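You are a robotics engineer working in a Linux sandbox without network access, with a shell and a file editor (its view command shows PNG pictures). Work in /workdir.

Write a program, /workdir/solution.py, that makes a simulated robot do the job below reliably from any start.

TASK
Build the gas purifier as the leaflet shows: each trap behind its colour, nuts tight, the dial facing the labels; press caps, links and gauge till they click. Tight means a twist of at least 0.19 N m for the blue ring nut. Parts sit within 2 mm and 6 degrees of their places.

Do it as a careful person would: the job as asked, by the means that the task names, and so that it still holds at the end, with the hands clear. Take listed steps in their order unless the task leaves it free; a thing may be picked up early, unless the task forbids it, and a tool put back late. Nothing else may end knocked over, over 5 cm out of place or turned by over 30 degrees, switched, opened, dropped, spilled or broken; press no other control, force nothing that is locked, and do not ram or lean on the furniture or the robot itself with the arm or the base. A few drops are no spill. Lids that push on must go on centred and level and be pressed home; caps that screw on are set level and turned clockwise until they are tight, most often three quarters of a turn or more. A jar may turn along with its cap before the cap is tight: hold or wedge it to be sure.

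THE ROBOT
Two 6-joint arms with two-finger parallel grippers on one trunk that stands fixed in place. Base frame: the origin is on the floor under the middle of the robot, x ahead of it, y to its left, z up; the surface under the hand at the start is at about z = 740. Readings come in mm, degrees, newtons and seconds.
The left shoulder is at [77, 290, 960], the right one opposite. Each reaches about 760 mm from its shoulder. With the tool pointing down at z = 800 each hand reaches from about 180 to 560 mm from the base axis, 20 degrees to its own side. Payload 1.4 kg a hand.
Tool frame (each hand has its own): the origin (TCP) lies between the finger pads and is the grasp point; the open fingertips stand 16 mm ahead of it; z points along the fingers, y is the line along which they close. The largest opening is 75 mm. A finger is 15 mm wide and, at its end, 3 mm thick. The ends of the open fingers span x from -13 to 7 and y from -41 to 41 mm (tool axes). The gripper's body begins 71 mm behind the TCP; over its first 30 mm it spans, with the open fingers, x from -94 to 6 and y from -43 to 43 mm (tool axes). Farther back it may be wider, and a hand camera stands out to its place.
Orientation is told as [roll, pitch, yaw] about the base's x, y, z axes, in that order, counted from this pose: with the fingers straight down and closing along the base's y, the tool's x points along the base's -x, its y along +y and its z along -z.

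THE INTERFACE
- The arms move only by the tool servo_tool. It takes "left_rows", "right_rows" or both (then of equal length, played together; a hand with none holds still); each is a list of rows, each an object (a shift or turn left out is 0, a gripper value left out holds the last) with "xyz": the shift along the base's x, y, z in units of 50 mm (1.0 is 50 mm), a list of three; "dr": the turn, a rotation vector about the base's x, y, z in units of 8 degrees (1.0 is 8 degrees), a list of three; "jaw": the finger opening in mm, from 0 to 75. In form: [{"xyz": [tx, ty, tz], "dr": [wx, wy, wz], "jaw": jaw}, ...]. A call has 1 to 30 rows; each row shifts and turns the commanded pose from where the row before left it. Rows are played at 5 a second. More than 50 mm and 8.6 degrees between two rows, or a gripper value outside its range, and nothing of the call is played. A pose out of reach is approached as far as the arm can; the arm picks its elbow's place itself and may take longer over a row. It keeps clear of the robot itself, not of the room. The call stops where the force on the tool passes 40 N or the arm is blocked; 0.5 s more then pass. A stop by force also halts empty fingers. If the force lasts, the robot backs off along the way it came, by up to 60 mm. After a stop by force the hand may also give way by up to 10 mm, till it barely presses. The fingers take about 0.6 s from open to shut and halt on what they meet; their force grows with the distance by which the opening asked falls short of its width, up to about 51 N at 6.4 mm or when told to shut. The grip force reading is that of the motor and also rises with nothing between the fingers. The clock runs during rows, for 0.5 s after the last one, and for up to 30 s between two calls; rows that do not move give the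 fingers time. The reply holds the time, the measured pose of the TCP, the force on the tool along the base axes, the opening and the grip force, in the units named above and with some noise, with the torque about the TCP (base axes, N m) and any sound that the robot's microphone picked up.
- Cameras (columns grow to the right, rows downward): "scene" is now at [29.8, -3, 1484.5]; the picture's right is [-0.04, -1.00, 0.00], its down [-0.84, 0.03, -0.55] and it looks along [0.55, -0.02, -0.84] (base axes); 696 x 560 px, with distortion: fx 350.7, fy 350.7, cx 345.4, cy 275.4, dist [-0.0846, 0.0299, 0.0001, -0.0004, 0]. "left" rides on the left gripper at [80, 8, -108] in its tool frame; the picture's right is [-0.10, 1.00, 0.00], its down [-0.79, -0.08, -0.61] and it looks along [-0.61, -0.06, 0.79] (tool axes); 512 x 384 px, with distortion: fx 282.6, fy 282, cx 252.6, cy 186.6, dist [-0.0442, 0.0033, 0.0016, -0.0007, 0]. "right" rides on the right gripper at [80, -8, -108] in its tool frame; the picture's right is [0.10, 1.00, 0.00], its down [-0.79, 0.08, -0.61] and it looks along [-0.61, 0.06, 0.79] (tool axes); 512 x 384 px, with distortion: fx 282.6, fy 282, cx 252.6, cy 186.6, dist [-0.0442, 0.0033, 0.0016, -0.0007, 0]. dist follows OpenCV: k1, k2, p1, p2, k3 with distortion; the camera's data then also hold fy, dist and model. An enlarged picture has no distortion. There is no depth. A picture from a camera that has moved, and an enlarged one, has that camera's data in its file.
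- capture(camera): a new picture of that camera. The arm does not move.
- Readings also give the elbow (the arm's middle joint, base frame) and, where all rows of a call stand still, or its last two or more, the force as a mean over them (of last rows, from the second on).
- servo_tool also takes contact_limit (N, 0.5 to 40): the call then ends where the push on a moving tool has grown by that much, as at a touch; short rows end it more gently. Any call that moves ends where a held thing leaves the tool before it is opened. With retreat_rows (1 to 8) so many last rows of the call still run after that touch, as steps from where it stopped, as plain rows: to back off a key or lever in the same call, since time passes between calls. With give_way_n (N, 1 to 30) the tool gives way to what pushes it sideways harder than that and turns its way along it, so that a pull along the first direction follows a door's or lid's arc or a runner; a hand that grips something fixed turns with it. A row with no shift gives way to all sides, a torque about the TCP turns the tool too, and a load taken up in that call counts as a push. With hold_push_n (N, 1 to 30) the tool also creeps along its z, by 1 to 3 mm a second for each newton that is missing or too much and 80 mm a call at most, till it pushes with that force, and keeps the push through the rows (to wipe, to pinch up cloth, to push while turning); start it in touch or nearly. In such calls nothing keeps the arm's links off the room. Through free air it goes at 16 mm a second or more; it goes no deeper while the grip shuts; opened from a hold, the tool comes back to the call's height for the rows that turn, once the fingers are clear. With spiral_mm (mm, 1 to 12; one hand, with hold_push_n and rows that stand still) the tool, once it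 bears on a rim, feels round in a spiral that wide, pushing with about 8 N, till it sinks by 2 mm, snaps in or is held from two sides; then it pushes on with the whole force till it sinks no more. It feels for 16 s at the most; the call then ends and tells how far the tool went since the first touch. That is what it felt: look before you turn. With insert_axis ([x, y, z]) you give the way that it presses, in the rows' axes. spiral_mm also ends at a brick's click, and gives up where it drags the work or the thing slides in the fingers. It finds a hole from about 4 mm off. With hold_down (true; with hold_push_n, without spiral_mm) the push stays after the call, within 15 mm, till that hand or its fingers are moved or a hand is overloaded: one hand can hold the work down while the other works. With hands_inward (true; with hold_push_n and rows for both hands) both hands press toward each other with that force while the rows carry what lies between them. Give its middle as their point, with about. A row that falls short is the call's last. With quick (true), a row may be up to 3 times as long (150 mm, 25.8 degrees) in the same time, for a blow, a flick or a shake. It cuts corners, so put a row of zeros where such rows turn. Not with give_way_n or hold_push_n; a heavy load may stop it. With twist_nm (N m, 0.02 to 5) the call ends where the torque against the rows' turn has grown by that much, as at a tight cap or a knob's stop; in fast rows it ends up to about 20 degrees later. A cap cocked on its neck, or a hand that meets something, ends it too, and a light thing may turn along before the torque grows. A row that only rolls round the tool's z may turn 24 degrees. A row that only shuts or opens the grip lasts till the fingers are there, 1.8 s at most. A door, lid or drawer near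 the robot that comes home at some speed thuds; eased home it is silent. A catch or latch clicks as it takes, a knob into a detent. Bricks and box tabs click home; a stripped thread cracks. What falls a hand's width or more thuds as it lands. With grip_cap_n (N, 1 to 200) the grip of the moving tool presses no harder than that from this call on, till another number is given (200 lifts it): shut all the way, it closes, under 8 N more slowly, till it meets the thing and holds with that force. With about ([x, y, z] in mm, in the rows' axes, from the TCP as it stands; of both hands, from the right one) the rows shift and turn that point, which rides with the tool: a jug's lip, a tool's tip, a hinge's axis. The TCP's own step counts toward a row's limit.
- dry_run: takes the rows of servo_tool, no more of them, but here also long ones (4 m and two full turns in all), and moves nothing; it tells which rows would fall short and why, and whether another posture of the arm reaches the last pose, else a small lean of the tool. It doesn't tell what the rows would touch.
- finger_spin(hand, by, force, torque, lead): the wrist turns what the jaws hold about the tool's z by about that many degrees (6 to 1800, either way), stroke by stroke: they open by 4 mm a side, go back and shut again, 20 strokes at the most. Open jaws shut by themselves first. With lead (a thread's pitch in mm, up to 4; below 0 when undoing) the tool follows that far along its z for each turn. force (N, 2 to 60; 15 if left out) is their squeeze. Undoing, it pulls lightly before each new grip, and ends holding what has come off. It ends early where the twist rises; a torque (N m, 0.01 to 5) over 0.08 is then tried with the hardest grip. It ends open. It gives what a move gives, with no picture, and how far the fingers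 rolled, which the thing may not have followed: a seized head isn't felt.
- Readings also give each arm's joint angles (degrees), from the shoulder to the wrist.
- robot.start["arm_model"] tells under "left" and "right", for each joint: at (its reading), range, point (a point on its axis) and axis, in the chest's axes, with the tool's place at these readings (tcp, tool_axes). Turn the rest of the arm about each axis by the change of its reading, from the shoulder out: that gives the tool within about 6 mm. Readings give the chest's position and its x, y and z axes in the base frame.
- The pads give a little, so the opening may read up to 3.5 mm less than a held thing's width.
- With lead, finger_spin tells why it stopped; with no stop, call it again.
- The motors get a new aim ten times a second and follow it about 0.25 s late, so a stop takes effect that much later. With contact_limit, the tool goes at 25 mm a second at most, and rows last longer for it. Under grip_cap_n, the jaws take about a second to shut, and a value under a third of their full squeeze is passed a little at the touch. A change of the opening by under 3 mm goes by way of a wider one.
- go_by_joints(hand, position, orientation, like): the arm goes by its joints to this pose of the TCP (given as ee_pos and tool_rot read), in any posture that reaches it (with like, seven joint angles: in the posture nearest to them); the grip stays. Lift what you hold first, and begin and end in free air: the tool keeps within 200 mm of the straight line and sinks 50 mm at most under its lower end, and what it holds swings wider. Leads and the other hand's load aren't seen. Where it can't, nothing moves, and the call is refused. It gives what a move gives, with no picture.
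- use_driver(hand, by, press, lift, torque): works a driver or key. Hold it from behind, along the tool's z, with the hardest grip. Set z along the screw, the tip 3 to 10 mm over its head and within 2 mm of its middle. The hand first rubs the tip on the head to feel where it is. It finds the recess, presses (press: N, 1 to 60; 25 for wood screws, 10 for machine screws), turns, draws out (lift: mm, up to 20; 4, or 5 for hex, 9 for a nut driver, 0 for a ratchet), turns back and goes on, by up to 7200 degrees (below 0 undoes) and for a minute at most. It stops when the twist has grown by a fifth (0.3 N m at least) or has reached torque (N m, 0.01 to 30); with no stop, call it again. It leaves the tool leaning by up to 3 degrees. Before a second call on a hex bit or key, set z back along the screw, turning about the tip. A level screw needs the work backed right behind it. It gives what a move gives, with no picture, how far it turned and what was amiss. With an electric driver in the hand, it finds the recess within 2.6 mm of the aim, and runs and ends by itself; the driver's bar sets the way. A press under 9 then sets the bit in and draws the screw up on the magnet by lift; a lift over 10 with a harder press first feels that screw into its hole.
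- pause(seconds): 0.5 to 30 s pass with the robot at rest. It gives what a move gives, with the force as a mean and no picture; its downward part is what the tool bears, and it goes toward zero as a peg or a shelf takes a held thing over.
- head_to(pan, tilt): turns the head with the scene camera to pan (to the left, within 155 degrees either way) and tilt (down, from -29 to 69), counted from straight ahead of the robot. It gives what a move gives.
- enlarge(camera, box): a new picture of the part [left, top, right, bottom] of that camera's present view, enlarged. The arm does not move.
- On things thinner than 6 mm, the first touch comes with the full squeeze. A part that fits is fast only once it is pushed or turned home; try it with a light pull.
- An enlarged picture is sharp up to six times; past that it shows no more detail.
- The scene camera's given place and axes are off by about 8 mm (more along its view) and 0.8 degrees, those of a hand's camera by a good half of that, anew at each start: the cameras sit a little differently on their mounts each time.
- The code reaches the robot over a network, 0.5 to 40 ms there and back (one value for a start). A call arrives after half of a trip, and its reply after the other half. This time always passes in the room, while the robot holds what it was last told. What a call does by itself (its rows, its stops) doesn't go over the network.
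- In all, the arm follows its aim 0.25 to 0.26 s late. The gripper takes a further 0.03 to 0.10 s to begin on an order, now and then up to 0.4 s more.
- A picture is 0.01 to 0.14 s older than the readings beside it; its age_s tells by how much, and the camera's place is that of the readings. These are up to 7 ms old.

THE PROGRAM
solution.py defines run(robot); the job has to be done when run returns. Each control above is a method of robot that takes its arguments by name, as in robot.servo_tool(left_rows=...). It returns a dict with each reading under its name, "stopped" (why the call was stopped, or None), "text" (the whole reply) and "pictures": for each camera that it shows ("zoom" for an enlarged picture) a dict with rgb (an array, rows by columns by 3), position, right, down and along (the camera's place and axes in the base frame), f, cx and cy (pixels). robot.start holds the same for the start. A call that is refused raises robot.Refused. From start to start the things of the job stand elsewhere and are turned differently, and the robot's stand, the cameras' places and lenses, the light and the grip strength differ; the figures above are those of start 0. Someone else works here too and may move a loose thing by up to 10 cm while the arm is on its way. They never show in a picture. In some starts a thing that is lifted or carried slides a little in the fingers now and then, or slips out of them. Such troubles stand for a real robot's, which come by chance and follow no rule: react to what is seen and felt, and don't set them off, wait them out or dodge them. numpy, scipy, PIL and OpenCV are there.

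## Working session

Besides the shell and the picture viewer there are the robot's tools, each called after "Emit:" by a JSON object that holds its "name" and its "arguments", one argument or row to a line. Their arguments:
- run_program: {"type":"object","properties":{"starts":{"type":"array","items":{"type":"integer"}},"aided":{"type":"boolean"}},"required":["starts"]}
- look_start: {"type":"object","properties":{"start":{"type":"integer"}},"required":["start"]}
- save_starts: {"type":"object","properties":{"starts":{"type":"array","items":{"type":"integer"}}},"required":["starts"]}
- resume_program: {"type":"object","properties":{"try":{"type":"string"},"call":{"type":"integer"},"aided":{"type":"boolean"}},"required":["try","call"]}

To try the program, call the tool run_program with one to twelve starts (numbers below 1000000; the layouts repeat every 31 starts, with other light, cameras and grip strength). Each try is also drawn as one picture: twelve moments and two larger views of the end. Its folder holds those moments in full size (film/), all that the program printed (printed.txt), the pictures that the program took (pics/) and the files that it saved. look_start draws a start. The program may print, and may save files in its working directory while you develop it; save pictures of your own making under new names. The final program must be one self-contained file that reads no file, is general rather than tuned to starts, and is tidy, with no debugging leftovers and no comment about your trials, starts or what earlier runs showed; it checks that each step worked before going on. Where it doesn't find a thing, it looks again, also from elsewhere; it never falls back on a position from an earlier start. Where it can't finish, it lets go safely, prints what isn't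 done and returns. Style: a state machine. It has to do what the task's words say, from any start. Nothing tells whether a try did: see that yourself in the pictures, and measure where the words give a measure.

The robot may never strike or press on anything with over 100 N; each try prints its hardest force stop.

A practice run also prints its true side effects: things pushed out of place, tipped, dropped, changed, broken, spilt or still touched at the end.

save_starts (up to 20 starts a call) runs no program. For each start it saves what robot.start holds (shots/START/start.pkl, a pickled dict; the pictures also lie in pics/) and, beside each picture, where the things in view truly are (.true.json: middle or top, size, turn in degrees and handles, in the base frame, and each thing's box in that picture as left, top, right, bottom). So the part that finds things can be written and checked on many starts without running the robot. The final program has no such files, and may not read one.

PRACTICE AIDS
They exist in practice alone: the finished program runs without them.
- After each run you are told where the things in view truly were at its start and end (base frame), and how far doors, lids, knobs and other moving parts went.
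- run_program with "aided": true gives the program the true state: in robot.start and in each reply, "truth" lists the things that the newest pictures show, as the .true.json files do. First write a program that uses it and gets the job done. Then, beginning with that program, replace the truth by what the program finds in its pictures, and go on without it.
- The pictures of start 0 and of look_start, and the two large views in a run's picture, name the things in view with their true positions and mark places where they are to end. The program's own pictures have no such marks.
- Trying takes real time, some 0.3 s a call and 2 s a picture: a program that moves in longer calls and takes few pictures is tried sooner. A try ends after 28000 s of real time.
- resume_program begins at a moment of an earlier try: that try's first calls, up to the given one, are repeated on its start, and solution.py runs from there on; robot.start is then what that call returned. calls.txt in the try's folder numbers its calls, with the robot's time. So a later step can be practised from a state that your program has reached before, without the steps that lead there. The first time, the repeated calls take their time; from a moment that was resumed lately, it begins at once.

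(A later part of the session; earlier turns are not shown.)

```bash
cd /workdir && cat src/10_geometry.py src/20_shape.py src/30_view.py
```

```text
from contextlib import suppress
from copy import copy
from dataclasses import dataclass
from enum import Enum, auto
from functools import cached_property
from itertools import pairwise, product

import cv2
import numpy as np
from scipy.spatial import ConvexHull
from scipy.spatial.transform import Rotation

# ---------------------------------------------------------------- geometry

EX, EY, EZ = np.eye(3)
DEG = np.pi / 180
norm = np.linalg.norm


def unit(v):
    v = np.asarray(v, float)
    return v / np.maximum(norm(v, axis=-1, keepdims=True), 1e-12)


def turn(vector):
    """Rotation matrix of a rotation vector."""
    return cv2.Rodrigues(np.asarray(vector, float))[0]


def turn_of(R):
    """Rotation vector of a rotation matrix."""
    return Rotation.from_matrix(R).as_rotvec()


def swing(a, b):
    """The smallest rotation that takes direction a to direction b."""
    a, b = unit(a), unit(b)
    axis = np.cross(a, b)
    if norm(axis) < 1e-9 and a @ b < 0:
        return turn(np.pi * unit(np.cross(a, EX if abs(a[0]) < 0.9 else EY)))
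    return turn(unit(axis) * np.arctan2(norm(axis), a @ b))


def angle_between(a, b):
    return np.arccos(np.clip(unit(a) @ unit(b), -1, 1))


def wrap(angle):
    return (angle + np.pi) % (2 * np.pi) - np.pi


def pose(R=np.eye(3), p=(0, 0, 0)):
    T = np.eye(4)
    T[:3, :3], T[:3, 3] = R, p
    return T


def shift(x, y=None, z=None):
    return pose(p=x if y is None else (x, y, z))


def spin(axis, angle):
    return pose(turn(np.asarray(axis) * angle))


def about(point, R):
    """The motion that turns by R about a point."""
    return pose(R, point - R @ point)


def screw(step, pivot):
    """The motion that turns by step[3:] about the pivot and shifts it by step[:3]."""
    return shift(step[:3]) @ about(pivot, turn(step[3:]))


def screw_of(motion, pivot):
    return np.r_[carry(motion, pivot) - pivot, turn_of(motion[:3, :3])]


def inverse(T):
    return pose(T[:3, :3].T, -T[:3, :3].T @ T[:3, 3])


def carry(T, points):
    return np.asarray(points, float) @ T[:3, :3].T + T[:3, 3]


def carry_all(poses, points):
    """The points under each of a stack of poses."""
    return points @ np.swapaxes(poses[..., :3, :3], -1, -2) + poses[..., None, :3, 3]


def off_corner(a, b):
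    """The distance from a square corner, given those from its two faces; below zero inside."""
    return np.hypot(np.maximum(a, 0), np.maximum(b, 0)) + np.minimum(np.maximum(a, b), 0)


def heading(v):
    return np.arctan2(v[1], v[0])


# ---------------------------------------------------------------- shapes

class Shape:
    """The visible edges and the solids of a rigid thing, in its own frame."""

    def __init__(self, clear=False):
        self.clear = clear
        self.points, self.tangents = np.zeros((0, 3)), np.zeros((0, 3))
        self.spine = np.zeros((0, 7))
        self.tubes = np.zeros((0, 9))
        self.hulls, self.paints = [], {}

    def edge(self, points, tangents):
        self.points = np.vstack([self.points, points])
        self.tangents = np.vstack([self.tangents, np.broadcast_to(tangents, np.shape(points))])

    def ring(self, radius, z, at=np.eye(4)):
        count = int(14.01 + 2 * radius)
        a = np.arange(count) * 2 * np.pi / count
        radial = np.c_[np.cos(a), np.sin(a), 0 * a]
        self.edge(carry(at, radius * radial + z * EZ), np.cross(EZ, radial) @ at[:3, :3].T)

    def line(self, a, b, step=3.0):
        a, b = np.asarray(a, float), np.asarray(b, float)
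        count = max(2, int(norm(b - a) / step + 0.47))
        self.edge(a + np.outer((np.arange(count) + 0.5) / count, b - a), unit(b - a))

    def loop(self, corners, step=3.0):
        for a, b in zip(corners, np.roll(corners, -1, axis=0)):
            self.line(a, b, step)

    def flank(self, a, b, radius, step=2.5):
        """The two outlines of a cylinder, which depend on where it is seen from."""
        a, b = np.asarray(a, float), np.asarray(b, float)
        count = max(1, int(norm(b - a) / step + 0.47))
        rows = [[*(a + (i + 0.5) / count * (b - a)), *unit(b - a), radius] for i in range(count)]
        self.spine = np.vstack([self.spine, rows])

    def tube(self, a, b, radius, bore=0.0):
        a, b = np.asarray(a, float), np.asarray(b, float)
        self.tubes = np.vstack([self.tubes, [*a, *unit(b - a), norm(b - a), radius, bore]])

    def hull(self, corners):
        self.hulls.append(np.unique(ConvexHull(corners).equations.round(5), axis=0))

    def turned(self, rings, flanks, tubes, at=np.eye(4)):
        """A turned piece: rings (r, z), flanks (r, z0, z1) and solids (r, bore, z0, z1)."""
        for radius, z in rings:
            self.ring(radius, z, at)
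        for radius, z0, z1 in flanks:
            self.flank(carry(at, z0 * EZ), carry(at, z1 * EZ), radius)
        for radius, bore, z0, z1 in tubes:
            self.tube(carry(at, z0 * EZ), carry(at, z1 * EZ), radius, bore)
        return self

    def paint(self, colour, rings, at=np.eye(4)):
        """Notes the colour of the surface along rings (r, z)."""
        a = np.arange(12) * np.pi / 6
        rings = [carry(at, np.c_[r * np.cos(a), r * np.sin(a), z + 0 * a]) for r, z in rings]
        self.paints[colour] = np.vstack([self.paints.get(colour, np.zeros((0, 3))), *rings])
        return self

    def outline(self, eye):
        """Points and tangents of all edges as seen from eye, hidden ones included."""
        centre, axis, radius = self.spine[:, :3], self.spine[:, 3:6], self.spine[:, 6:]
        out = eye - centre
        out -= axis * np.sum(out * axis, 1, keepdims=True)
        near = np.minimum(radius / np.maximum(norm(out, axis=1, keepdims=True), 1e-6), 1)
        out = unit(out)
        middle, aside = centre + radius * near * out, radius * np.sqrt(1 - near ** 2) * np.cross(axis, out)
        return (np.vstack([self.points, middle + aside, middle - aside]),
                np.vstack([self.tangents, axis, axis]))

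    def hides(self, points, eye, grown=-0.15):
        """Which points have one of the solids between them and eye."""
        hidden = np.zeros(len(points), bool)
        if self.clear:
            return hidden
        rays = eye - points
        if len(self.tubes):
            foot, axis = self.tubes[:, :3], self.tubes[:, 3:6]
            length, radius, bore = self.tubes[:, 6:].T
            z0, dz = points @ axis.T - np.sum(foot * axis, 1), rays @ axis.T + 1e-9
            a = np.sum(rays ** 2, 1)[:, None] - dz ** 2 + 1e-6
            b = np.sum(points * rays, 1)[:, None] - rays @ foot.T - z0 * dz
            c = np.sum(points ** 2, 1)[:, None] - 2 * points @ foot.T + np.sum(foot ** 2, 1) - z0 ** 2
            ends = (-grown - z0) / dz, (length + grown - z0) / dz
            first, last = np.maximum(np.minimum(*ends), 0), np.minimum(np.maximum(*ends), 1)

            def run_inside(r):
                half = np.sqrt(np.maximum(b * b - a * (c - r * r), 0))
                return np.maximum(np.minimum((half - b) / a, last) - np.maximum((-half - b) / a, first), 0)

            hollow = np.where(bore > 0, np.maximum(bore - grown, 0), 0)
            hidden |= (run_inside(radius + grown) - run_inside(hollow) > 1e-5).any(1)
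        for planes in self.hulls:
            rate = rays @ planes[:, :3].T + 1e-9
            cross = (grown - points @ planes[:, :3].T - planes[:, 3]) / rate
            hidden |= (np.where(rate < 0, cross, 0).max(1, initial=0)
                       < np.where(rate > 0, cross, 1).min(1, initial=1))
        return hidden


def rectangle(x, y, half_x, half_y, z):
    return np.array([[x + i * half_x, y + j * half_y, z] for i, j in ((-1, -1), (1, -1), (1, 1), (-1, 1))])


def block(low, high):
    return np.array([[x, y, z] for x in (low[0], high[0]) for y in (low[1], high[1]) for z in (low[2], high[2])],
                    float)


# ---------------------------------------------------------------- pictures and edge fitting

class View:
    """An undistorted picture with the pose of its camera (x right, y down, z along the view)."""

    def __init__(self, picture):
        self.rgb = np.ascontiguousarray(picture["rgb"], np.uint8)
        axes = np.c_[picture["right"], picture["down"], picture["along"]]
        self.given = pose(Rotation.from_matrix(axes).as_matrix(), picture["position"])
        self.pose = self.given
        self.f, self.centre = picture["f"], np.array([picture["cx"], picture["cy"]])
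        self.size = np.array(self.rgb.shape[1::-1])
        self.screens, self.free = [], None

    @property
    def eye(self):
        return self.pose[:3, 3]

    @property
    def lens(self):
        return np.array([[self.f, 0, self.centre[0]], [0, self.f, self.centre[1]], [0, 0, 1]])

    @cached_property
    def tensor(self):
        """Products of the colour gradients, from which the contrast across any direction follows."""
        tensor = np.zeros(self.rgb.shape, np.float32)
        for channel in cv2.split(self.rgb):
            image = cv2.GaussianBlur(channel.astype(np.float32), (0, 0), 0.8)
            gx, gy = cv2.Scharr(image, -1, 1, 0, scale=1 / 32), cv2.Scharr(image, -1, 0, 1, scale=1 / 32)
            for i, (a, b) in enumerate(((gx, gx), (gx, gy), (gy, gy))):
                tensor[..., i] += a * b
        return tensor

    @cached_property
    def grain(self):
        return float(np.sqrt(np.percentile(self.tensor[::4, ::4, 0] + self.tensor[::4, ::4, 2], 40)))

    @cached_property
    def field(self):
        """The direction of the edges, as the cosine and sine of twice its angle, at half the picture's size."""
        xx, xy, yy = cv2.split(self.tensor)
        scale = xx + yy + (1.5 + 2.5 * self.grain) ** 2
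        field = cv2.resize(cv2.merge([(xx - yy) / scale, 2 * xy / scale]), None, fx=0.5, fy=0.5,
                           interpolation=cv2.INTER_AREA)
        return cv2.GaussianBlur(field, (0, 0), 0.9)

    @cached_property
    def colours(self):
        """Where each colour is, with the green table top as the measure of the light."""
        rgb = cv2.GaussianBlur(self.rgb, (0, 0), 1).astype(np.float32)
        sample = rgb[::6, ::6].copy()
        green = cv2.inRange(cv2.cvtColor(sample, cv2.COLOR_RGB2HSV), (105.0, 0.12, 30.0), (178.0, 0.4, 250.0)) > 0
        rgb *= (0.79, 1, 0.89) / np.median(sample[green], 0) if green.mean() > 0.03 else 1 / sample.mean()
        hue, depth, light = cv2.split(cv2.cvtColor(rgb, cv2.COLOR_RGB2HSV, rgb))
        depth *= light > 0.22
        greenish = depth * ((hue > 95) & (hue < 192))
        return {"table": (greenish > 0.09) & (depth < 0.33) & (light > 0.45), "clear": greenish < 0.17,
                "light": (depth < 0.14) & (light > 0.9) & (greenish < 0.1), "pale": (depth < 0.2) & (light > 0.6),
                "black": (depth < 0.15) & (light < 0.88) & (greenish < 0.06) | (depth < 0.3) & (light < 0.42),
                "red": (hue < 13) & (depth > 0.48) & (light > 0.5), "green": (greenish > 0.29) & (light < 1.2),
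                "orange": (hue > 12) & (hue < 42) & (depth > 0.28) & (light > 0.4),
                "copper": (hue > 7) & (hue < 62) & (depth > 0.3), "blue": (hue > 205) & (hue < 235) & (depth > 0.45)}

    def project(self, points):
        local = carry(inverse(self.pose), points)
        return self.centre + self.f * local[..., :2] / np.maximum(local[..., 2:], 1e-3)

    def shows(self, points, border=3):
        """Which points lie in the picture, and in its free part if it has one."""
        pixels = self.project(points)
        inside = ((pixels > border) & (pixels < self.size - 1 - border)).all(-1)
        if self.free is not None:
            cols, rows = pixels[inside].round().astype(int).T
            inside[inside] = self.free[rows, cols] > 0
        return inside

    @property
    def whole(self):
        whole = copy(self)
        whole.free = None
        return whole

    def only(self, free):
        """The same view, cut down to a mask."""
        field, colours, part = self.field, self.colours, copy(self)
        part.free, part.colours = free, colours
        part.field = field * (cv2.resize(free, field.shape[1::-1]) > 0)[..., None]
        return part

    def rays(self, pixels):
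        flat = (np.asarray(pixels, float) - self.centre) / self.f
        return unit(np.concatenate([flat, np.ones_like(flat[..., :1])], -1) @ self.pose[:3, :3].T)

    def on_level(self, pixels, z):
        rays = self.rays(pixels)
        return self.eye + rays * (z - self.eye[2]) / rays[..., 2:]

    def normals(self, points, tangents):
        pixels = self.project(points)
        along = unit(self.project(points + 0.05 * tangents) - pixels)
        return pixels, np.c_[-along[:, 1], along[:, 0]]

    def edges_near(self, pixels, normals, reach, keep=5):
        """Offsets and strengths (0 to 1) of the edges that cross each normal within reach pixels."""
        steps = np.arange(-reach - 1, reach + 2)
        spots = (pixels[:, None] + steps[None, :, None] * normals[:, None]).astype(np.float32)
        xx, xy, yy = np.moveaxis(cv2.remap(self.tensor, spots, None, cv2.INTER_LINEAR), 2, 0)
        nx, ny = normals[:, :1], normals[:, 1:]
        across = nx * nx * xx + 2 * nx * ny * xy + ny * ny * yy
        contrast = np.sqrt(np.maximum(across, 0))
        before, here, after = contrast[:, :-2], contrast[:, 1:-1], contrast[:, 2:]
        facing = np.clip(1 - 5 * (1 - across / (xx + yy + 1e-6)), 0, 1)[:, 1:-1]
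        strength = ((here > before) & (here >= after)) * facing * here ** 2 / (here ** 2 + (1 + 2 * self.grain) ** 2)
        offset = steps[1:-1] + 0.5 * (after - before) / np.maximum(2 * here - before - after, 1e-6) * (strength > 0)
        best = np.argsort(-strength * (1 - 0.5 * np.abs(offset) / (reach + 1)), 1)[:, :keep]
        return np.take_along_axis(offset, best, 1), np.take_along_axis(strength, best, 1)

    def best_shifts(self, pixels, normals, reach, count=1):
        """Picture shifts within reach pixels at which the given edges meet most edges of the picture."""
        cells = np.clip((pixels + 0.5) // 2, 0, np.array(self.field.shape[1::-1]) - 1).astype(int)
        (left, top), (width, height), pad = cells.min(0), np.ptp(cells, axis=0) + 1, int(reach / 2) + 1
        stencil = np.zeros((height, width, 2), np.float32)
        np.add.at(stencil, (cells[:, 1] - top, cells[:, 0] - left), doubled(normals))
        field = cv2.copyMakeBorder(self.field, pad, pad, pad, pad, cv2.BORDER_CONSTANT)
        score = cv2.matchTemplate(field[top:top + height + 2 * pad, left:left + width + 2 * pad], stencil, cv2.TM_CCORR)
        rows, cols = np.nonzero(score == cv2.dilate(score, np.ones((5, 5))))
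        order = np.argsort(-score[rows, cols])[:count]
        return (np.c_[cols[order], rows[order]] - pad) * 2.0

    def shifted(self, points, shifts):
        """Where points lie in the picture under each of many small shifts in space."""
        pixels = self.project(points).astype(np.float32)
        rates = self.project(points + np.eye(3)[:, None]).astype(np.float32) - pixels
        return pixels + np.tensordot(shifts.astype(np.float32), rates, 1)

    def votes(self, points, tangents, shifts):
        """How well edges agree with the picture under each shift."""
        field = cv2.remap(self.field, (self.shifted(points, shifts) - 0.5) / 2, None, cv2.INTER_LINEAR)
        return field.reshape(len(shifts), -1) @ doubled(self.normals(points, tangents)[1]).ravel()

    def tinted(self, colour, points, shifts):
        """The share of the points that meet a colour under each shift."""
        return cv2.remap(self.colours[colour].view(np.uint8), self.shifted(points, shifts), None, cv2.INTER_NEAREST).mean(1)


def doubled(normals):
    nx, ny = normals.T
    return np.c_[nx * nx - ny * ny, 2 * nx * ny].astype(np.float32) / len(normals)


def visible_edges(view, bodies, screens=()):
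    """Edge points and tangents of (shape, pose) bodies that neither they nor the screens hide."""
    points, tangents = [np.zeros((0, 3))], [np.zeros((0, 3))]
    for shape, T in bodies:
        P, D = shape.outline(carry(inverse(T), view.eye))
        P = carry(T, P)
        seen = view.shows(P)
        points.append(P[seen])
        tangents.append(D[seen] @ T[:3, :3].T)
    points, tangents = np.vstack(points), np.vstack(tangents)
    for group, grown in ((bodies, -0.15), (screens, 0.3), (view.screens, 1.5)):
        for shape, T in group:
            back = inverse(T)
            seen = ~shape.hides(carry(back, points), carry(back, view.eye), grown)
            points, tangents = points[seen], tangents[seen]
    return points, tangents


def belief(mm, degrees, axes=np.eye(3)):
    """Information matrix of a pose that is known to so many mm and degrees along the given axes."""
    spread = np.r_[np.broadcast_to(mm, 3), np.broadcast_to(degrees, 3) * DEG]
    frame = np.kron(np.eye(2), axes)
    return frame @ np.diag(spread ** -2.0) @ frame.T


class Fit:
    """A rigid motion that lays model edges on picture edges, with the share of edges that it meets."""

    def __init__(self, motion, score, count, information):
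        self.motion, self.score, self.count, self.information = motion, score, count, information


def align(sightings, pivot, prior, start=np.eye(4), widths=(6, 3, 1.5, 0.8)):
    """Moves edges (view, points, tangents) rigidly onto the pictures' edges, from coarse to fine."""
    motion, information, met = start, prior, np.zeros(0)
    sightings = [s for s in sightings if len(s[1])]
    if not sightings:
        return Fit(motion, 0.0, 0, prior)
    for width in widths:
        found = []
        for view, points, tangents in sightings:
            pixels, normals = view.normals(carry(motion, points), tangents @ motion[:3, :3].T)
            found.append((pixels, normals, *view.edges_near(pixels, normals, int(2.5 * width + 1.5))))
        for _ in range(4):
            centre = carry(motion, pivot)
            information = prior.copy()
            pull = -prior @ screw_of(motion, pivot)
            met = []
            for (view, points, _), (pixels, normals, offset, strength) in zip(sightings, found):
                moved = carry(motion, points)
                miss = offset - np.sum((view.project(moved) - pixels) * normals, 1)[:, None]
                likely = strength * np.exp(-0.5 * (miss / width) ** 2)
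                total = likely.sum(1)
                error = np.sum(likely * miss, 1) / (total + 1e-9)
                weight = total / (total + 0.25) / (1.5 * width) ** 2
                J = pixel_rates(view, moved, normals, centre)
                information += (J * weight[:, None]).T @ J
                pull += J.T @ (weight * error)
                met.append((strength * np.exp(-0.5 * (miss / max(width, 1.2)) ** 2)).max(1))
            motion = screw(np.linalg.solve(information, pull), centre) @ motion
    met = np.concatenate(met)
    return Fit(motion, float(met.mean()), len(met), information)


def pixel_rates(view, points, directions, pivot):
    """How fast points move along picture directions under a small shift and turn about the pivot."""
    local = carry(inverse(view.pose), points)
    flat = local[:, :2] / local[:, 2:]
    slope = (np.c_[directions, -np.sum(directions * flat, 1)] * view.f / local[:, 2:]) @ view.pose[:3, :3].T
    return np.c_[slope, np.cross(points - pivot, slope)]


def seek(sightings, pivot, prior, count=3):
    """Like align, but tries every likely place that the prior allows in the first picture."""
    sightings = [s for s in sightings if len(s[1]) > 5]
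    if not sightings:
        return Fit(np.eye(4), 0.0, 0, prior)
    view, points, tangents = sightings[0]
    spread = np.linalg.inv(prior)
    middle = pixel_rates(view, np.tile(points.mean(0), (2, 1)), np.eye(2), pivot)
    wander = middle @ spread @ middle.T
    gain = spread @ middle.T @ np.linalg.inv(wander + np.eye(2))
    reach = min(2.8 * np.sqrt(np.linalg.eigvalsh(wander)[-1]), 170)
    root = np.linalg.cholesky(spread - gain @ middle @ spread + 1e-12 * np.eye(6))
    rates = pixel_rates(view, points, view.normals(points, tangents)[1], pivot)
    _, sizes, ways = np.linalg.svd(rates @ root / np.sqrt(len(points)), full_matrices=False)
    fits = []
    for k in (0,) if sizes[0] < 3 else (0, -1.3, 1.3) if sizes[0] < 8 else (0, -0.9, 0.9, -1.8, 1.8):
        step = k * root @ ways[0]
        start = screw(step, pivot)
        shifts = np.zeros((1, 2)) if reach < 7 else view.best_shifts(
            *view.normals(carry(start, points), tangents @ start[:3, :3].T), reach, count)
        fits += [align(sightings, pivot, prior, screw(step + gain @ s, pivot), (4, 2, 1.2)) for s in shifts]

    def merit(fit):
        step = screw_of(fit.motion, pivot)
        return fit.score - 0.003 * step @ prior @ step

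    return align(sightings, pivot, prior, max(fits, key=merit).motion, (1.2, 0.8))
```

```bash
cd /workdir && cat src/40_kinematics.py src/45_arm.py
```

```text
# ---------------------------------------------------------------- the arms' kinematics and the hand's form

TABLE = 740.0
UPPER_ARM, FOREARM, CRANK = 264.0, np.hypot(245, 60), np.arctan2(245, 60)
WRIST, HAND, HAND_OFFSET = 74.0, 166.3, 44.0
LOWEST = np.radians([-130, -85, -60, -88, -88, -118])
HIGHEST = np.radians([130, 115, 84, 88, 88, 118])
STIFFNESS = 1000.0 * np.array([80, 80, 80, 10, 10, 10])
FRICTION = np.radians([0.25, 0.75, 0.45, 0.35, 0.3, 0.3])
RUN_UP = np.radians([1.1, 1.8, 1.5, 1.6, 2.2, 1.6])
FINGERS_DOWN = np.diag([-1.0, 1, -1])
TIP, PALM, WIDEST = 16.3, -62.5, 75.0
TRUNK_EDGE = np.array([163.0, 0, 850])
GUARDED = np.array([(98, 0, -107, 12), (-47, -16, -72, 63), (-47, 16, -72, 63), (0, 0, 0, 43), (-44, 0, -166, 36)])


def chain(sign, q):
    """Axes of the six joints, points on them and the tool's pose, for one or many sets of angles."""
    a = np.moveaxis(np.asarray(q, float), -1, 0)[..., None]
    out, side = np.cos(a[0]) * EX + np.sin(a[0]) * EY, np.cos(a[0]) * EY - np.sin(a[0]) * EX

    def leaning(angle):
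        return np.sin(angle) * out + np.cos(angle) * EZ

    root = np.array([60, 300 * sign, 960]) + 0 * out
    shoulder = root + 20 * out
    elbow = shoulder + UPPER_ARM * leaning(a[1])
    wrist = elbow + FOREARM * leaning(a[1] + a[2] + CRANK)
    up, ahead = leaning(a[1] + a[2] + a[3]), leaning(a[1] + a[2] + a[3] + np.pi / 2)
    knuckle = wrist + WRIST * ahead
    z, across = np.cos(a[4]) * ahead + np.sin(a[4]) * side, np.cos(a[4]) * side - np.sin(a[4]) * ahead
    x, y = np.sin(a[5]) * across - np.cos(a[5]) * up, np.cos(a[5]) * across + np.sin(a[5]) * up
    T = np.zeros(out.shape[:-1] + (4, 4))
    T[..., :3, :], T[..., 3, 3] = np.stack([x, y, z, knuckle + HAND * z + HAND_OFFSET * x], -1), 1
    return (np.stack([EZ + 0 * out, side, side, side, up, z], -2),
            np.stack([root, shoulder, elbow, wrist, knuckle, knuckle], -2), T)


def fold(out, up):
    """Shoulder and elbow angles that bring the wrist so far out and up, or as near as they can."""
    bend = np.arccos(np.clip((out ** 2 + up ** 2 - UPPER_ARM ** 2 - FOREARM ** 2) / (2 * UPPER_ARM * FOREARM), -1, 1))
    return np.arctan2(out, up) - np.arctan2(FOREARM * np.sin(bend), UPPER_ARM + FOREARM * np.cos(bend)), bend - CRANK


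def solve(sign, T):
    """Joint angles for one or many tool poses; a pose out of reach gets angles beyond the limits."""
    x, y, z, tcp = np.moveaxis(T[..., :3, :], (-1, -2), (0, 1))
    knuckle = tcp - HAND * z - HAND_OFFSET * x
    dx, dy, dz = knuckle[0] - 60, knuckle[1] - 300 * sign, knuckle[2] - 960
    base = np.arctan2(dy, dx)
    x_side, y_side, z_side = (np.cos(base) * v[1] - np.sin(base) * v[0] for v in (x, y, z))
    pitch = np.arctan2(-z[2], np.cos(base) * z[0] + np.sin(base) * z[1])
    shoulder, elbow = fold(np.hypot(dx, dy) - 20 - WRIST * np.cos(pitch), dz + WRIST * np.sin(pitch))
    return np.stack([base, shoulder, elbow, pitch - shoulder - elbow, np.arcsin(np.clip(z_side, -1, 1)),
                     np.arctan2(x_side, y_side)], -1)


def leeway(q):
    """The angle by which the joints stay within their limits and the hand clear of the upper arm and the trunk."""
    folding = (69 + 12 * (1 - np.cos(q[..., 5]))) * DEG - q[..., 2] - 0.42 * q[..., 3]
    ahead, _, above = np.moveaxis(carry_all(chain(1, q)[2], GUARDED[:, :3]) - TRUNK_EDGE, -1, 0)
    trunk = (off_corner(ahead, above) - GUARDED[:, 3]).min(-1) * DEG / 2
    return np.min([np.minimum(q - LOWEST, HIGHEST - q).min(-1), folding, trunk], 0)


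def raised(q, height, inward=0.0):
    """Joint angles with the wrist higher up and drawn in, and the hand turned as little as can be."""
    out = UPPER_ARM * np.sin(q[1]) + FOREARM * np.sin(q[1] + q[2] + CRANK) - inward
    up = UPPER_ARM * np.cos(q[1]) + FOREARM * np.cos(q[1] + q[2] + CRANK) + height
    shoulder, elbow = fold(np.clip(out, 130, np.sqrt(max(508 ** 2 - up ** 2, 130 ** 2))), up)
    wrist = np.clip(q[1] + q[2] + q[3] - shoulder - elbow, LOWEST[3] + 2 * DEG, HIGHEST[3] - 2 * DEG)
    return np.array([q[0], shoulder, elbow, wrist, q[4], q[5]])


def leaning_hand(azimuth, pitch, roll=0.0):
    """The tool's axes when it points down, leaning by pitch toward the azimuth."""
    return spin(EZ, azimuth) @ spin(EY, -pitch) @ spin(EZ, roll) @ pose(FINGERS_DOWN)


FINGER_SECTIONS = np.array([(TIP, -5, 3), (12, -8, 3.7), (6, -13, 4.8), (-2, -19, 6.2), (-11, -24, 8), (-23, -32, 13),
                            (-35, -40, 18), (-48, -51, 24), (PALM, -60, 26)])
CAMERA_BOX = carry(shift(85, 0, -114) @ spin(EY, -37.7 * DEG), block((-21, -22, -12), (21, 22, 12)))


def finger_shape(side):
    """A finger whose pad lies in the tool's plane y = 0."""
    shape = Shape()
    mirror = np.array([1, side, 1])
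    for a, b, step in (((7, 2.86, 15.5), (7, 7.67, -10.85), 1.5), ((7, 7.67, -10.85), (7, 22.9, -47), 1.5),
                       ((-5.7, 0.1, 15), (-18.1, 0.1, 0), 1.5), ((-18.1, 0.1, 0), (-34.6, 0.1, -27), 1.5),
                       ((6, 0.3, TIP), (-1, 0.3, TIP), 0.7), ((7, 0.9, TIP), (7, 2.1, TIP), 0.2)):
        shape.line(mirror * a, mirror * b, step)
    if side > 0:
        shape.line((7, 6, -60.3), (7, 23, -60.3), 1.5)
    for sections in (FINGER_SECTIONS[[0, 3, 4]], FINGER_SECTIONS[[4, 7, 8]]):
        shape.hull(mirror * [(x, y, z) for z, back, thick in sections for x in (back, 7) for y in (0, thick)])
    return shape


def body_shape():
    shape = Shape()
    shape.hull(block((-94, -48, -100), (7, 48, -60)))
    shape.hull(CAMERA_BOX)
    shape.tube((-44, 0, -100), (-44, 0, -200), 36)
    shape.tube((85, 0, -130), (-20, 0, -125), 20)
    return shape


def hand_balls():
    """Balls that outline the hand with a margin: x, y, z, radius, and the side of the finger that carries each."""
    balls = [(x, side * y, z, 0, side) for side in (-1, 1) for z, back, thick in FINGER_SECTIONS
             for x in np.linspace(back, 7, 3 if z > -10 else 4) for y in (0, thick)]
    balls += [(x, y, PALM, 0, 0) for x in (7, -12, -30, -50, -70) for y in np.linspace(-45, 45, 7)]
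    balls += [(-80, y, -70, 14, 0) for y in (-30, 0, 30)]
    balls += [(x, y, -88, 20, 0) for x in (-12, -44, -74) for y in (-26, 26)]
    balls += [(-44, 0, z, 38, 0) for z in (-115, -145, -175)]
    balls += [(x, 0, -130, 20, 0) for x in (10, 40, 70)]
    balls += [(*(a + b) / 2, 2, 0) for i, a in enumerate(CAMERA_BOX) for b in CAMERA_BOX[i:] if norm(a - b) < 52]
    balls = np.unique(np.round(balls, 2), axis=0)
    balls[:, 3] += 0.03 * norm(balls[:, :3] - (0, 0, TIP), axis=1)
    return balls


MOTOR_BALLS = np.array([(21 * np.cos(a), 21 * np.sin(a), 76, 20) for a in np.arange(6) * np.pi / 3] + [(0, 0, 50, 40)])
FINGERS = {side: finger_shape(side) for side in (-1, 1)}
BODY = body_shape()
HAND_BALLS = hand_balls()

# ---------------------------------------------------------------- moving an arm

class Setback(Exception):
    """A step did not work; the state machine looks again and goes on from what it finds."""


class Link:
    """The line to the robot: keeps the newest readings and the sounds heard."""

    def __init__(self, robot):
        self.robot, self.readings, self.sounds = robot, dict(robot.start), []

    def call(self, name, **arguments):
        try:
            reply = getattr(self.robot, name)(**arguments)
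        except self.robot.Refused as refusal:
            raise Setback(f"{name} was refused: {refusal}") from None
        self.readings.update(reply)
        self.sounds += [line for line in reply["text"].splitlines() if line.startswith("heard")]
        return reply

    def zoom(self, camera, wide, points, most):
        """An enlarged picture that shows the points; wide tells where they lie in the camera's full view."""
        lens = self.robot.start["pictures"][camera]
        size = np.array(lens["rgb"].shape[1::-1])
        local = carry(inverse(wide), points)
        flat = np.clip(local[:, :2] / np.maximum(local[:, 2:], 1), -1.3, 1.3)
        r2 = np.sum(flat ** 2, 1, keepdims=True)
        pixels = (lens["cx"], lens["cy"]) + lens["f"] * flat * (1 + lens["dist"][0] * r2 + lens["dist"][1] * r2 ** 2)
        half = size / 2 * np.clip((np.ptp(pixels, axis=0) / size).max(), 1 / most, 1)
        middle = np.clip((pixels.min(0) + pixels.max(0)) / 2, half, size - half)
        box = np.round(np.r_[middle - half, middle + half]).astype(int).tolist()
        return View(self.call("enlarge", camera=camera, box=box)["pictures"]["zoom"])


class Arm:
    """An arm with a running estimate of where its hand and camera truly are, and of its joints' friction."""

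    def __init__(self, link, side):
        self.link, self.side, self.sign = link, side, 1 if side == "left" else -1
        self.given_mount = inverse(self.read_pose) @ View(link.robot.start["pictures"][side]).given
        self.aim, self.jaw = None, WIDEST
        self.home = np.radians([62 * self.sign, -12, 0, 80, 0, 0])
        self.forget()

    def forget(self):
        """Goes back to the readings as they are, with their full doubt."""
        self.base, self.offsets, self.mount, self.fixed_at = np.eye(4), np.zeros(6), self.given_mount, self.q
        self.doubt = np.diag(np.r_[12, 12, 4, np.radians([0.2, 0.2, 1, 1.2, 1.2, 1.2, 3, 3, 3]),
                                   6, 6, 6, np.radians([0.5, 0.5, 0.5])] ** 2)

    def reading(self, name):
        return np.array(self.link.readings[f"{self.side}_{name}"], float)

    @property
    def read_pose(self):
        R = Rotation.from_euler("xyz", self.reading("tool_rot"), degrees=True).as_matrix()
        return pose(R @ FINGERS_DOWN, self.reading("ee_pos"))

    @property
    def q(self):
        return solve(self.sign, self.read_pose)

    @property
    def gap(self):
        return float(self.reading("finger_gap"))

    @property
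    def tool(self):
        return self.tool_at(self.q)

    @property
    def root(self):
        return carry(self.base, (60, 300 * self.sign, 960))

    def tool_at(self, q):
        return self.base @ chain(self.sign, q + self.offsets)[2]

    def joints_for(self, T):
        return solve(self.sign, inverse(self.base) @ T) - self.offsets

    def jacobian(self, q, point):
        axes, points, _ = chain(self.sign, q + self.offsets)
        axes, points = axes @ self.base[:3, :3].T, carry(self.base, points)
        return np.c_[np.cross(axes, point - points), axes].T

    def balls(self, q, gap, held=np.zeros((0, 3))):
        """Balls (x, y, z, radius) round the hand, what it holds, the wrist and the forearm, for many postures."""
        axes, points, T = chain(self.sign, q + self.offsets)
        hand = np.vstack([HAND_BALLS, np.c_[held, np.zeros((len(held), 2))]])
        opened = hand[:, 4:] * (np.asarray(gap)[..., None] / 2 * T[..., :3, 1])[..., None, :]
        side, up = axes[..., 3, :], axes[..., 4, :]
        motor = points[..., 4:5, :] + MOTOR_BALLS[:, :3] @ np.stack([np.cross(side, up), side, up], -2)
        shares = np.array([[0, 0.5, 0.5], [0, 1, 0], [0.2, 0.8, 0], [0.4, 0.6, 0], [0.7, 0.3, 0]])
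        centres = np.concatenate([carry_all(T, hand[:, :3]) + opened, motor, shares @ points[..., 2:5, :]], -2)
        return np.insert(carry(self.base, centres), 3, np.r_[hand[:, 3], MOTOR_BALLS[:, 3], 42, 42, 45, 50, 50], -1)

    def screens(self, whole=True):
        """The solids of the hand, and of the whole arm, as they may hide things from a camera."""
        T = self.tool
        bodies = [(FINGERS[side], T @ shift(0, side * self.gap / 2, 0)) for side in FINGERS]
        limbs = Shape()
        if not whole:
            limbs.hulls = BODY.hulls[:1]
            return bodies + [(limbs, T)]
        axes, points, _ = chain(self.sign, self.q + self.offsets)
        limbs.tube(points[4], points[4] + 95 * axes[4], 38)
        for a, b in zip(points[1:4], points[2:5]):
            limbs.tube(a - 30 * unit(b - a), b + 30 * unit(b - a), 45)
        return bodies + [(BODY, T), (limbs, self.base)]

    # ---- seeing

    def look(self, points=None, most=3.0):
        """A picture of the hand's camera: its full view, or enlarged round the given points."""
        camera = self.tool @ self.mount
        if points is None:
            points, most = carry(camera, [EZ]), 1
        view = self.link.zoom(self.side, camera, points, most)
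        view.pose, view.screens = camera, self.screens(whole=False)
        return view

    def absorb(self, rates, view, points, tangents, least):
        """Fits edges of known place and corrects the estimate; rates tells how it moves the camera."""
        expected = rates @ self.doubt @ rates.T + np.linalg.inv(belief(0.1, 0.03))
        prior = np.linalg.inv(expected)
        fit = seek([(view, points, tangents)], view.eye, prior)
        if fit.score < least or fit.count < 60:
            return False
        gain = self.doubt @ rates.T @ prior
        self.doubt = self.doubt - gain @ (expected - np.linalg.inv(fit.information)) @ gain.T
        return gain, inverse(fit.motion) @ view.pose

    def correct(self, step):
        self.base = screw(step[:6], self.root) @ self.base
        self.offsets = self.offsets + step[6:12]
        self.mount = screw(step[12:], self.mount[:3, 3]) @ self.mount

    def find_fingers(self):
        """Learns how the camera sits on the hand from where it sees the fingers."""
        view = self.look()
        view.pose = self.mount
        points = np.vstack([FINGERS[side].points + side * self.gap / 2 * EY for side in FINGERS])
        tangents = np.vstack([finger.tangents for finger in FINGERS.values()])
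        seen = view.shows(points)
        found = self.absorb(np.eye(18)[12:], view, points[seen], tangents[seen], 0.4)
        if found:
            self.correct(found[0] @ screw_of(found[1] @ inverse(self.mount), view.eye))
        return bool(found)

    def fix(self, landmarks, others=(), least=0.33):
        """Learns where the hand truly is from a picture of landmarks; returns that picture or None."""
        q, view = self.q, self.look()
        drift = np.r_[0.7, 0.7, 0.7, np.radians([0, 0, 0, 0.2, 0.08, 0.08, 0.2, 0.2, 0.2]), np.zeros(6)]
        self.doubt = self.doubt + np.diag(drift ** 2) * np.clip(norm(q - self.fixed_at) / (40 * DEG), 0.15, 1)
        self.fixed_at = q
        rates = np.c_[np.eye(6), self.jacobian(q, view.eye), np.kron(np.eye(2), self.tool[:3, :3])]
        rates[:3, 3:6] = np.cross(np.eye(3), view.eye - self.root).T
        found = self.absorb(rates, view, *visible_edges(view, landmarks, others), least)
        if not found:
            return None
        for _ in range(3):
            self.correct(found[0] @ screw_of(found[1] @ inverse(view.pose), view.eye))
            view.pose = self.tool @ self.mount
        view.screens = self.screens(whole=False)
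        return view

    # ---- moving

    def take_aim(self):
        """Sets the commanded pose to where the hand is, so that it is known again."""
        self.aim = self.read_pose
        with suppress(Setback):
            self.link.call("go_by_joints", hand=self.side, position=self.reading("ee_pos").tolist(),
                           orientation=self.reading("tool_rot").tolist())

    def play(self, commands, jaw=None, rest=0, **options):
        """Sends joint commands as rows, then sets the opening and waits so many rows."""
        rows = []
        for T in chain(self.sign, np.clip(commands, LOWEST - DEG, HIGHEST))[2] if len(commands) else ():
            step = screw_of(T @ inverse(self.aim), self.aim[:3, 3]) / np.repeat([50, 8 * DEG], 3)
            count = int(max(norm(step[:3]), norm(step[3:])) / 0.98) + 1
            rows += [{"xyz": (step[:3] / count).tolist(), "dr": (step[3:] / count).tolist()}] * count
            self.aim = T
        if jaw is not None:
            self.jaw = float(np.clip(jaw, 0, WIDEST))
            rows.append({"jaw": self.jaw})
        rows += [{}] * rest
        for first in range(0, len(rows), 30):
            reply = self.link.call("servo_tool", **{f"{self.side}_rows": rows[first:first + 30]}, **options)
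            if reply["stopped"] or "out of reach" in reply["text"]:
                self.aim = None
                raise Setback(reply["stopped"] or "a pose is out of reach")

    def expect(self, q):
        """Makes sure that the big joints have got to their angles: what holds the arm back shows in no force."""
        if np.abs(self.q - q)[:3].max() > 2.5 * DEG:
            self.play((), rest=1)
        if np.abs(self.q - q)[:3].max() > 2.5 * DEG:
            raise Setback(f"the {self.side} arm is held back")

    def follow(self, path, loads=None, jaw=None, rest=0):
        """Moves through joint angles, one set a row, leading each joint by its friction and its load."""
        if self.aim is None:
            self.take_aim()
        previous = self.q
        lag = solve(self.sign, self.aim) - previous
        lead = np.clip(lag, -FRICTION, FRICTION)
        strain, commands = lag - lead, []
        for i, q in enumerate(path):
            lead = np.clip(lead + 3 * (q - previous), -FRICTION, FRICTION)
            share = min((i + 1) / min(len(path), 4), 1)
            commands.append(q + lead + (1 - share) * strain + share * (0 if loads is None else loads[i]))
            previous = q
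        self.play(np.array(commands), jaw, rest)

    def line(self, T, speed, begin=None):
        """Joint angles along the straight way to a tool pose, at about so many mm a row."""
        begin = self.tool if begin is None else begin
        step = screw_of(T @ inverse(begin), begin[:3, 3])
        count = int(max(norm(step[:3]), 250 * norm(step[3:])) / speed) + 1
        shares = np.arange(1, count + 1) / count
        if speed > 8:
            shares = np.r_[shares[:-1], 1 - 0.3 / count, 1]
        return self.joints_for(np.array([screw(share * step, begin[:3, 3]) @ begin for share in shares]))

    def glide(self, T, speed=15.0, **how):
        """Moves the tool straight to a pose."""
        path = self.line(T, speed)
        if leeway(path).min() < min(leeway(self.q), 0) - 1.5 * DEG:
            raise Setback("the straight way is out of reach")
        self.follow(path, **how)
        self.expect(path[-1])

    def sweep(self, corners, pace=1.0):
        """Moves through joint angles at travelling speed, easing in and out."""
        corners = np.vstack([self.q, corners])
        fine = np.vstack([np.linspace(a, b, 12, endpoint=False) for a, b in zip(corners, corners[1:])] + [corners[-1]])
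        T = self.tool_at(fine)
        rows = np.maximum(norm(np.diff(T[:, :3, 3], axis=0), axis=1) / 46,
                          norm(np.diff(T[:, :3, :3], axis=0), axis=(1, 2)) / np.sqrt(2) / (7.2 * DEG)) / pace
        along = np.r_[0, np.cumsum(rows + 1e-9)]
        count = int(along[-1] + 3)
        speed = np.minimum(np.minimum(np.arange(count) + 0.7, np.arange(count)[::-1] + 0.5) / 2, 1)
        stations = np.cumsum(speed) / speed.sum() * along[-1]
        self.follow(np.array([np.interp(stations, along, joint) for joint in fine.T]).T)
        self.expect(corners[-1])

    def travel(self, room, goal, held=np.zeros((0, 3))):
        """Goes to joint angles over the lowest way that keeps clear of the room."""
        begin = self.q
        ends = self.tool_at(np.array([begin, goal]))[:, :3, 3]
        ways = []
        for level, inward in product(TABLE + np.array([0, 80, 120, 160, 200, 250, 300]), (0, 70)):
            corners = [raised(q, level - p[2], inward) if level > p[2] else q for q, p in zip((begin, goal), ends)]
            way = np.vstack([np.linspace(a, b, n) for a, b, n in zip([begin] + corners, corners + [goal], (8, 30, 8))])
            free = clearance(self.balls(way, self.gap, held), room.floors + room.solids)
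            free -= 10 * np.maximum(min(*leeway(way[[0, -1]]), DEG) - leeway(way), 0) / DEG
            away = norm(self.tool_at(way)[:, None, :2, 3] - ends[:, :2], axis=2)
            lack = np.max(np.minimum((free[[0, -1]] - 3 + 0.2 * away).min(1), 22) - free)
            ways.append((max(lack, 0) + 0.002 * level, free.min() - min(free[0], free[-1], 0), corners))
            if lack <= 0:
                break
        _, spare, corners = min(ways, key=lambda way: way[0])
        if spare < -4:
            raise Setback("no free way for the arm")
        self.sweep(corners + [goal])

    def above(self, T, height):
        """Joint angles for a tool pose that is raised by a height, or for the nearest that the arm can take."""
        q = self.joints_for(shift(0, 0, height) @ T)
        return q if leeway(q) > DEG else np.clip(raised(self.joints_for(T), height), LOWEST + DEG, HIGHEST - DEG)

    def rise(self, height, ahead=0.0):
        """Goes straight up, or up and away from the trunk."""
        T, shares = self.tool, np.linspace(0, 1, int(max(height, ahead) / 10) + 2)[1:]
        self.follow([self.above(shift(share * ahead, 0, 0) @ T, share * height) for share in shares])

    def park(self, room):
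        if norm(self.q - self.home) > 8 * DEG:
            self.travel(room, self.home)

    def run_up(self, T, deeper=0.0, force=0.0, point=(0, 0, 0)):
        """Backs off upward and comes down to a pose, always alike, so that what it misses by repeats."""
        q = self.joints_for(T)
        up = self.joints_for(shift(0, 0, 10) @ T) - q
        sense = np.r_[1, np.sign(up[1:4]), -1, 1]
        back = sense * np.maximum(1.7 * np.abs(up), RUN_UP)
        depths = np.linspace(-10, deeper, int(3.5 + deeper / 3.3) + 1)
        down = self.joints_for(np.array([shift(0, 0, -depth) @ T for depth in depths]))
        way = np.vstack([q + [up + 2 * sense * FRICTION, back + sense * FRICTION, back + sense * FRICTION,
                              (back + up) / 2], down])
        if force:
            way = np.vstack([way, down[-1] + np.outer((0.5, 1), self.loads(down[-1:], -force * EZ, point))])
        self.play(way - sense * FRICTION, rest=1)

    def loads(self, path, force, point):
        """Joint leads that make a point in the tool's frame push with a force."""
        return [self.jacobian(q, carry(self.tool_at(q), point))[:3].T @ force / STIFFNESS for q in path]

    def open(self, gap):
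        self.play((), gap, rest=1)

    def shut(self):
        """Shuts the fingers softly, then hard; the joints' lead is taken off first, lest the hand creep on."""
        self.play([self.q], 0, rest=2, grip_cap_n=10)
        self.play((), 0, rest=1, grip_cap_n=200)

    def lower(self):
        """Goes down till the hand or its load touches something."""
        self.aim = None
        self.link.call("servo_tool", **{f"{self.side}_rows": [{"xyz": [0, 0, -0.2]}] * 30}, contact_limit=6)

    def relax(self):
        """Takes all push and twist off the hand where it stands."""
        self.follow([self.q] * 3)
```

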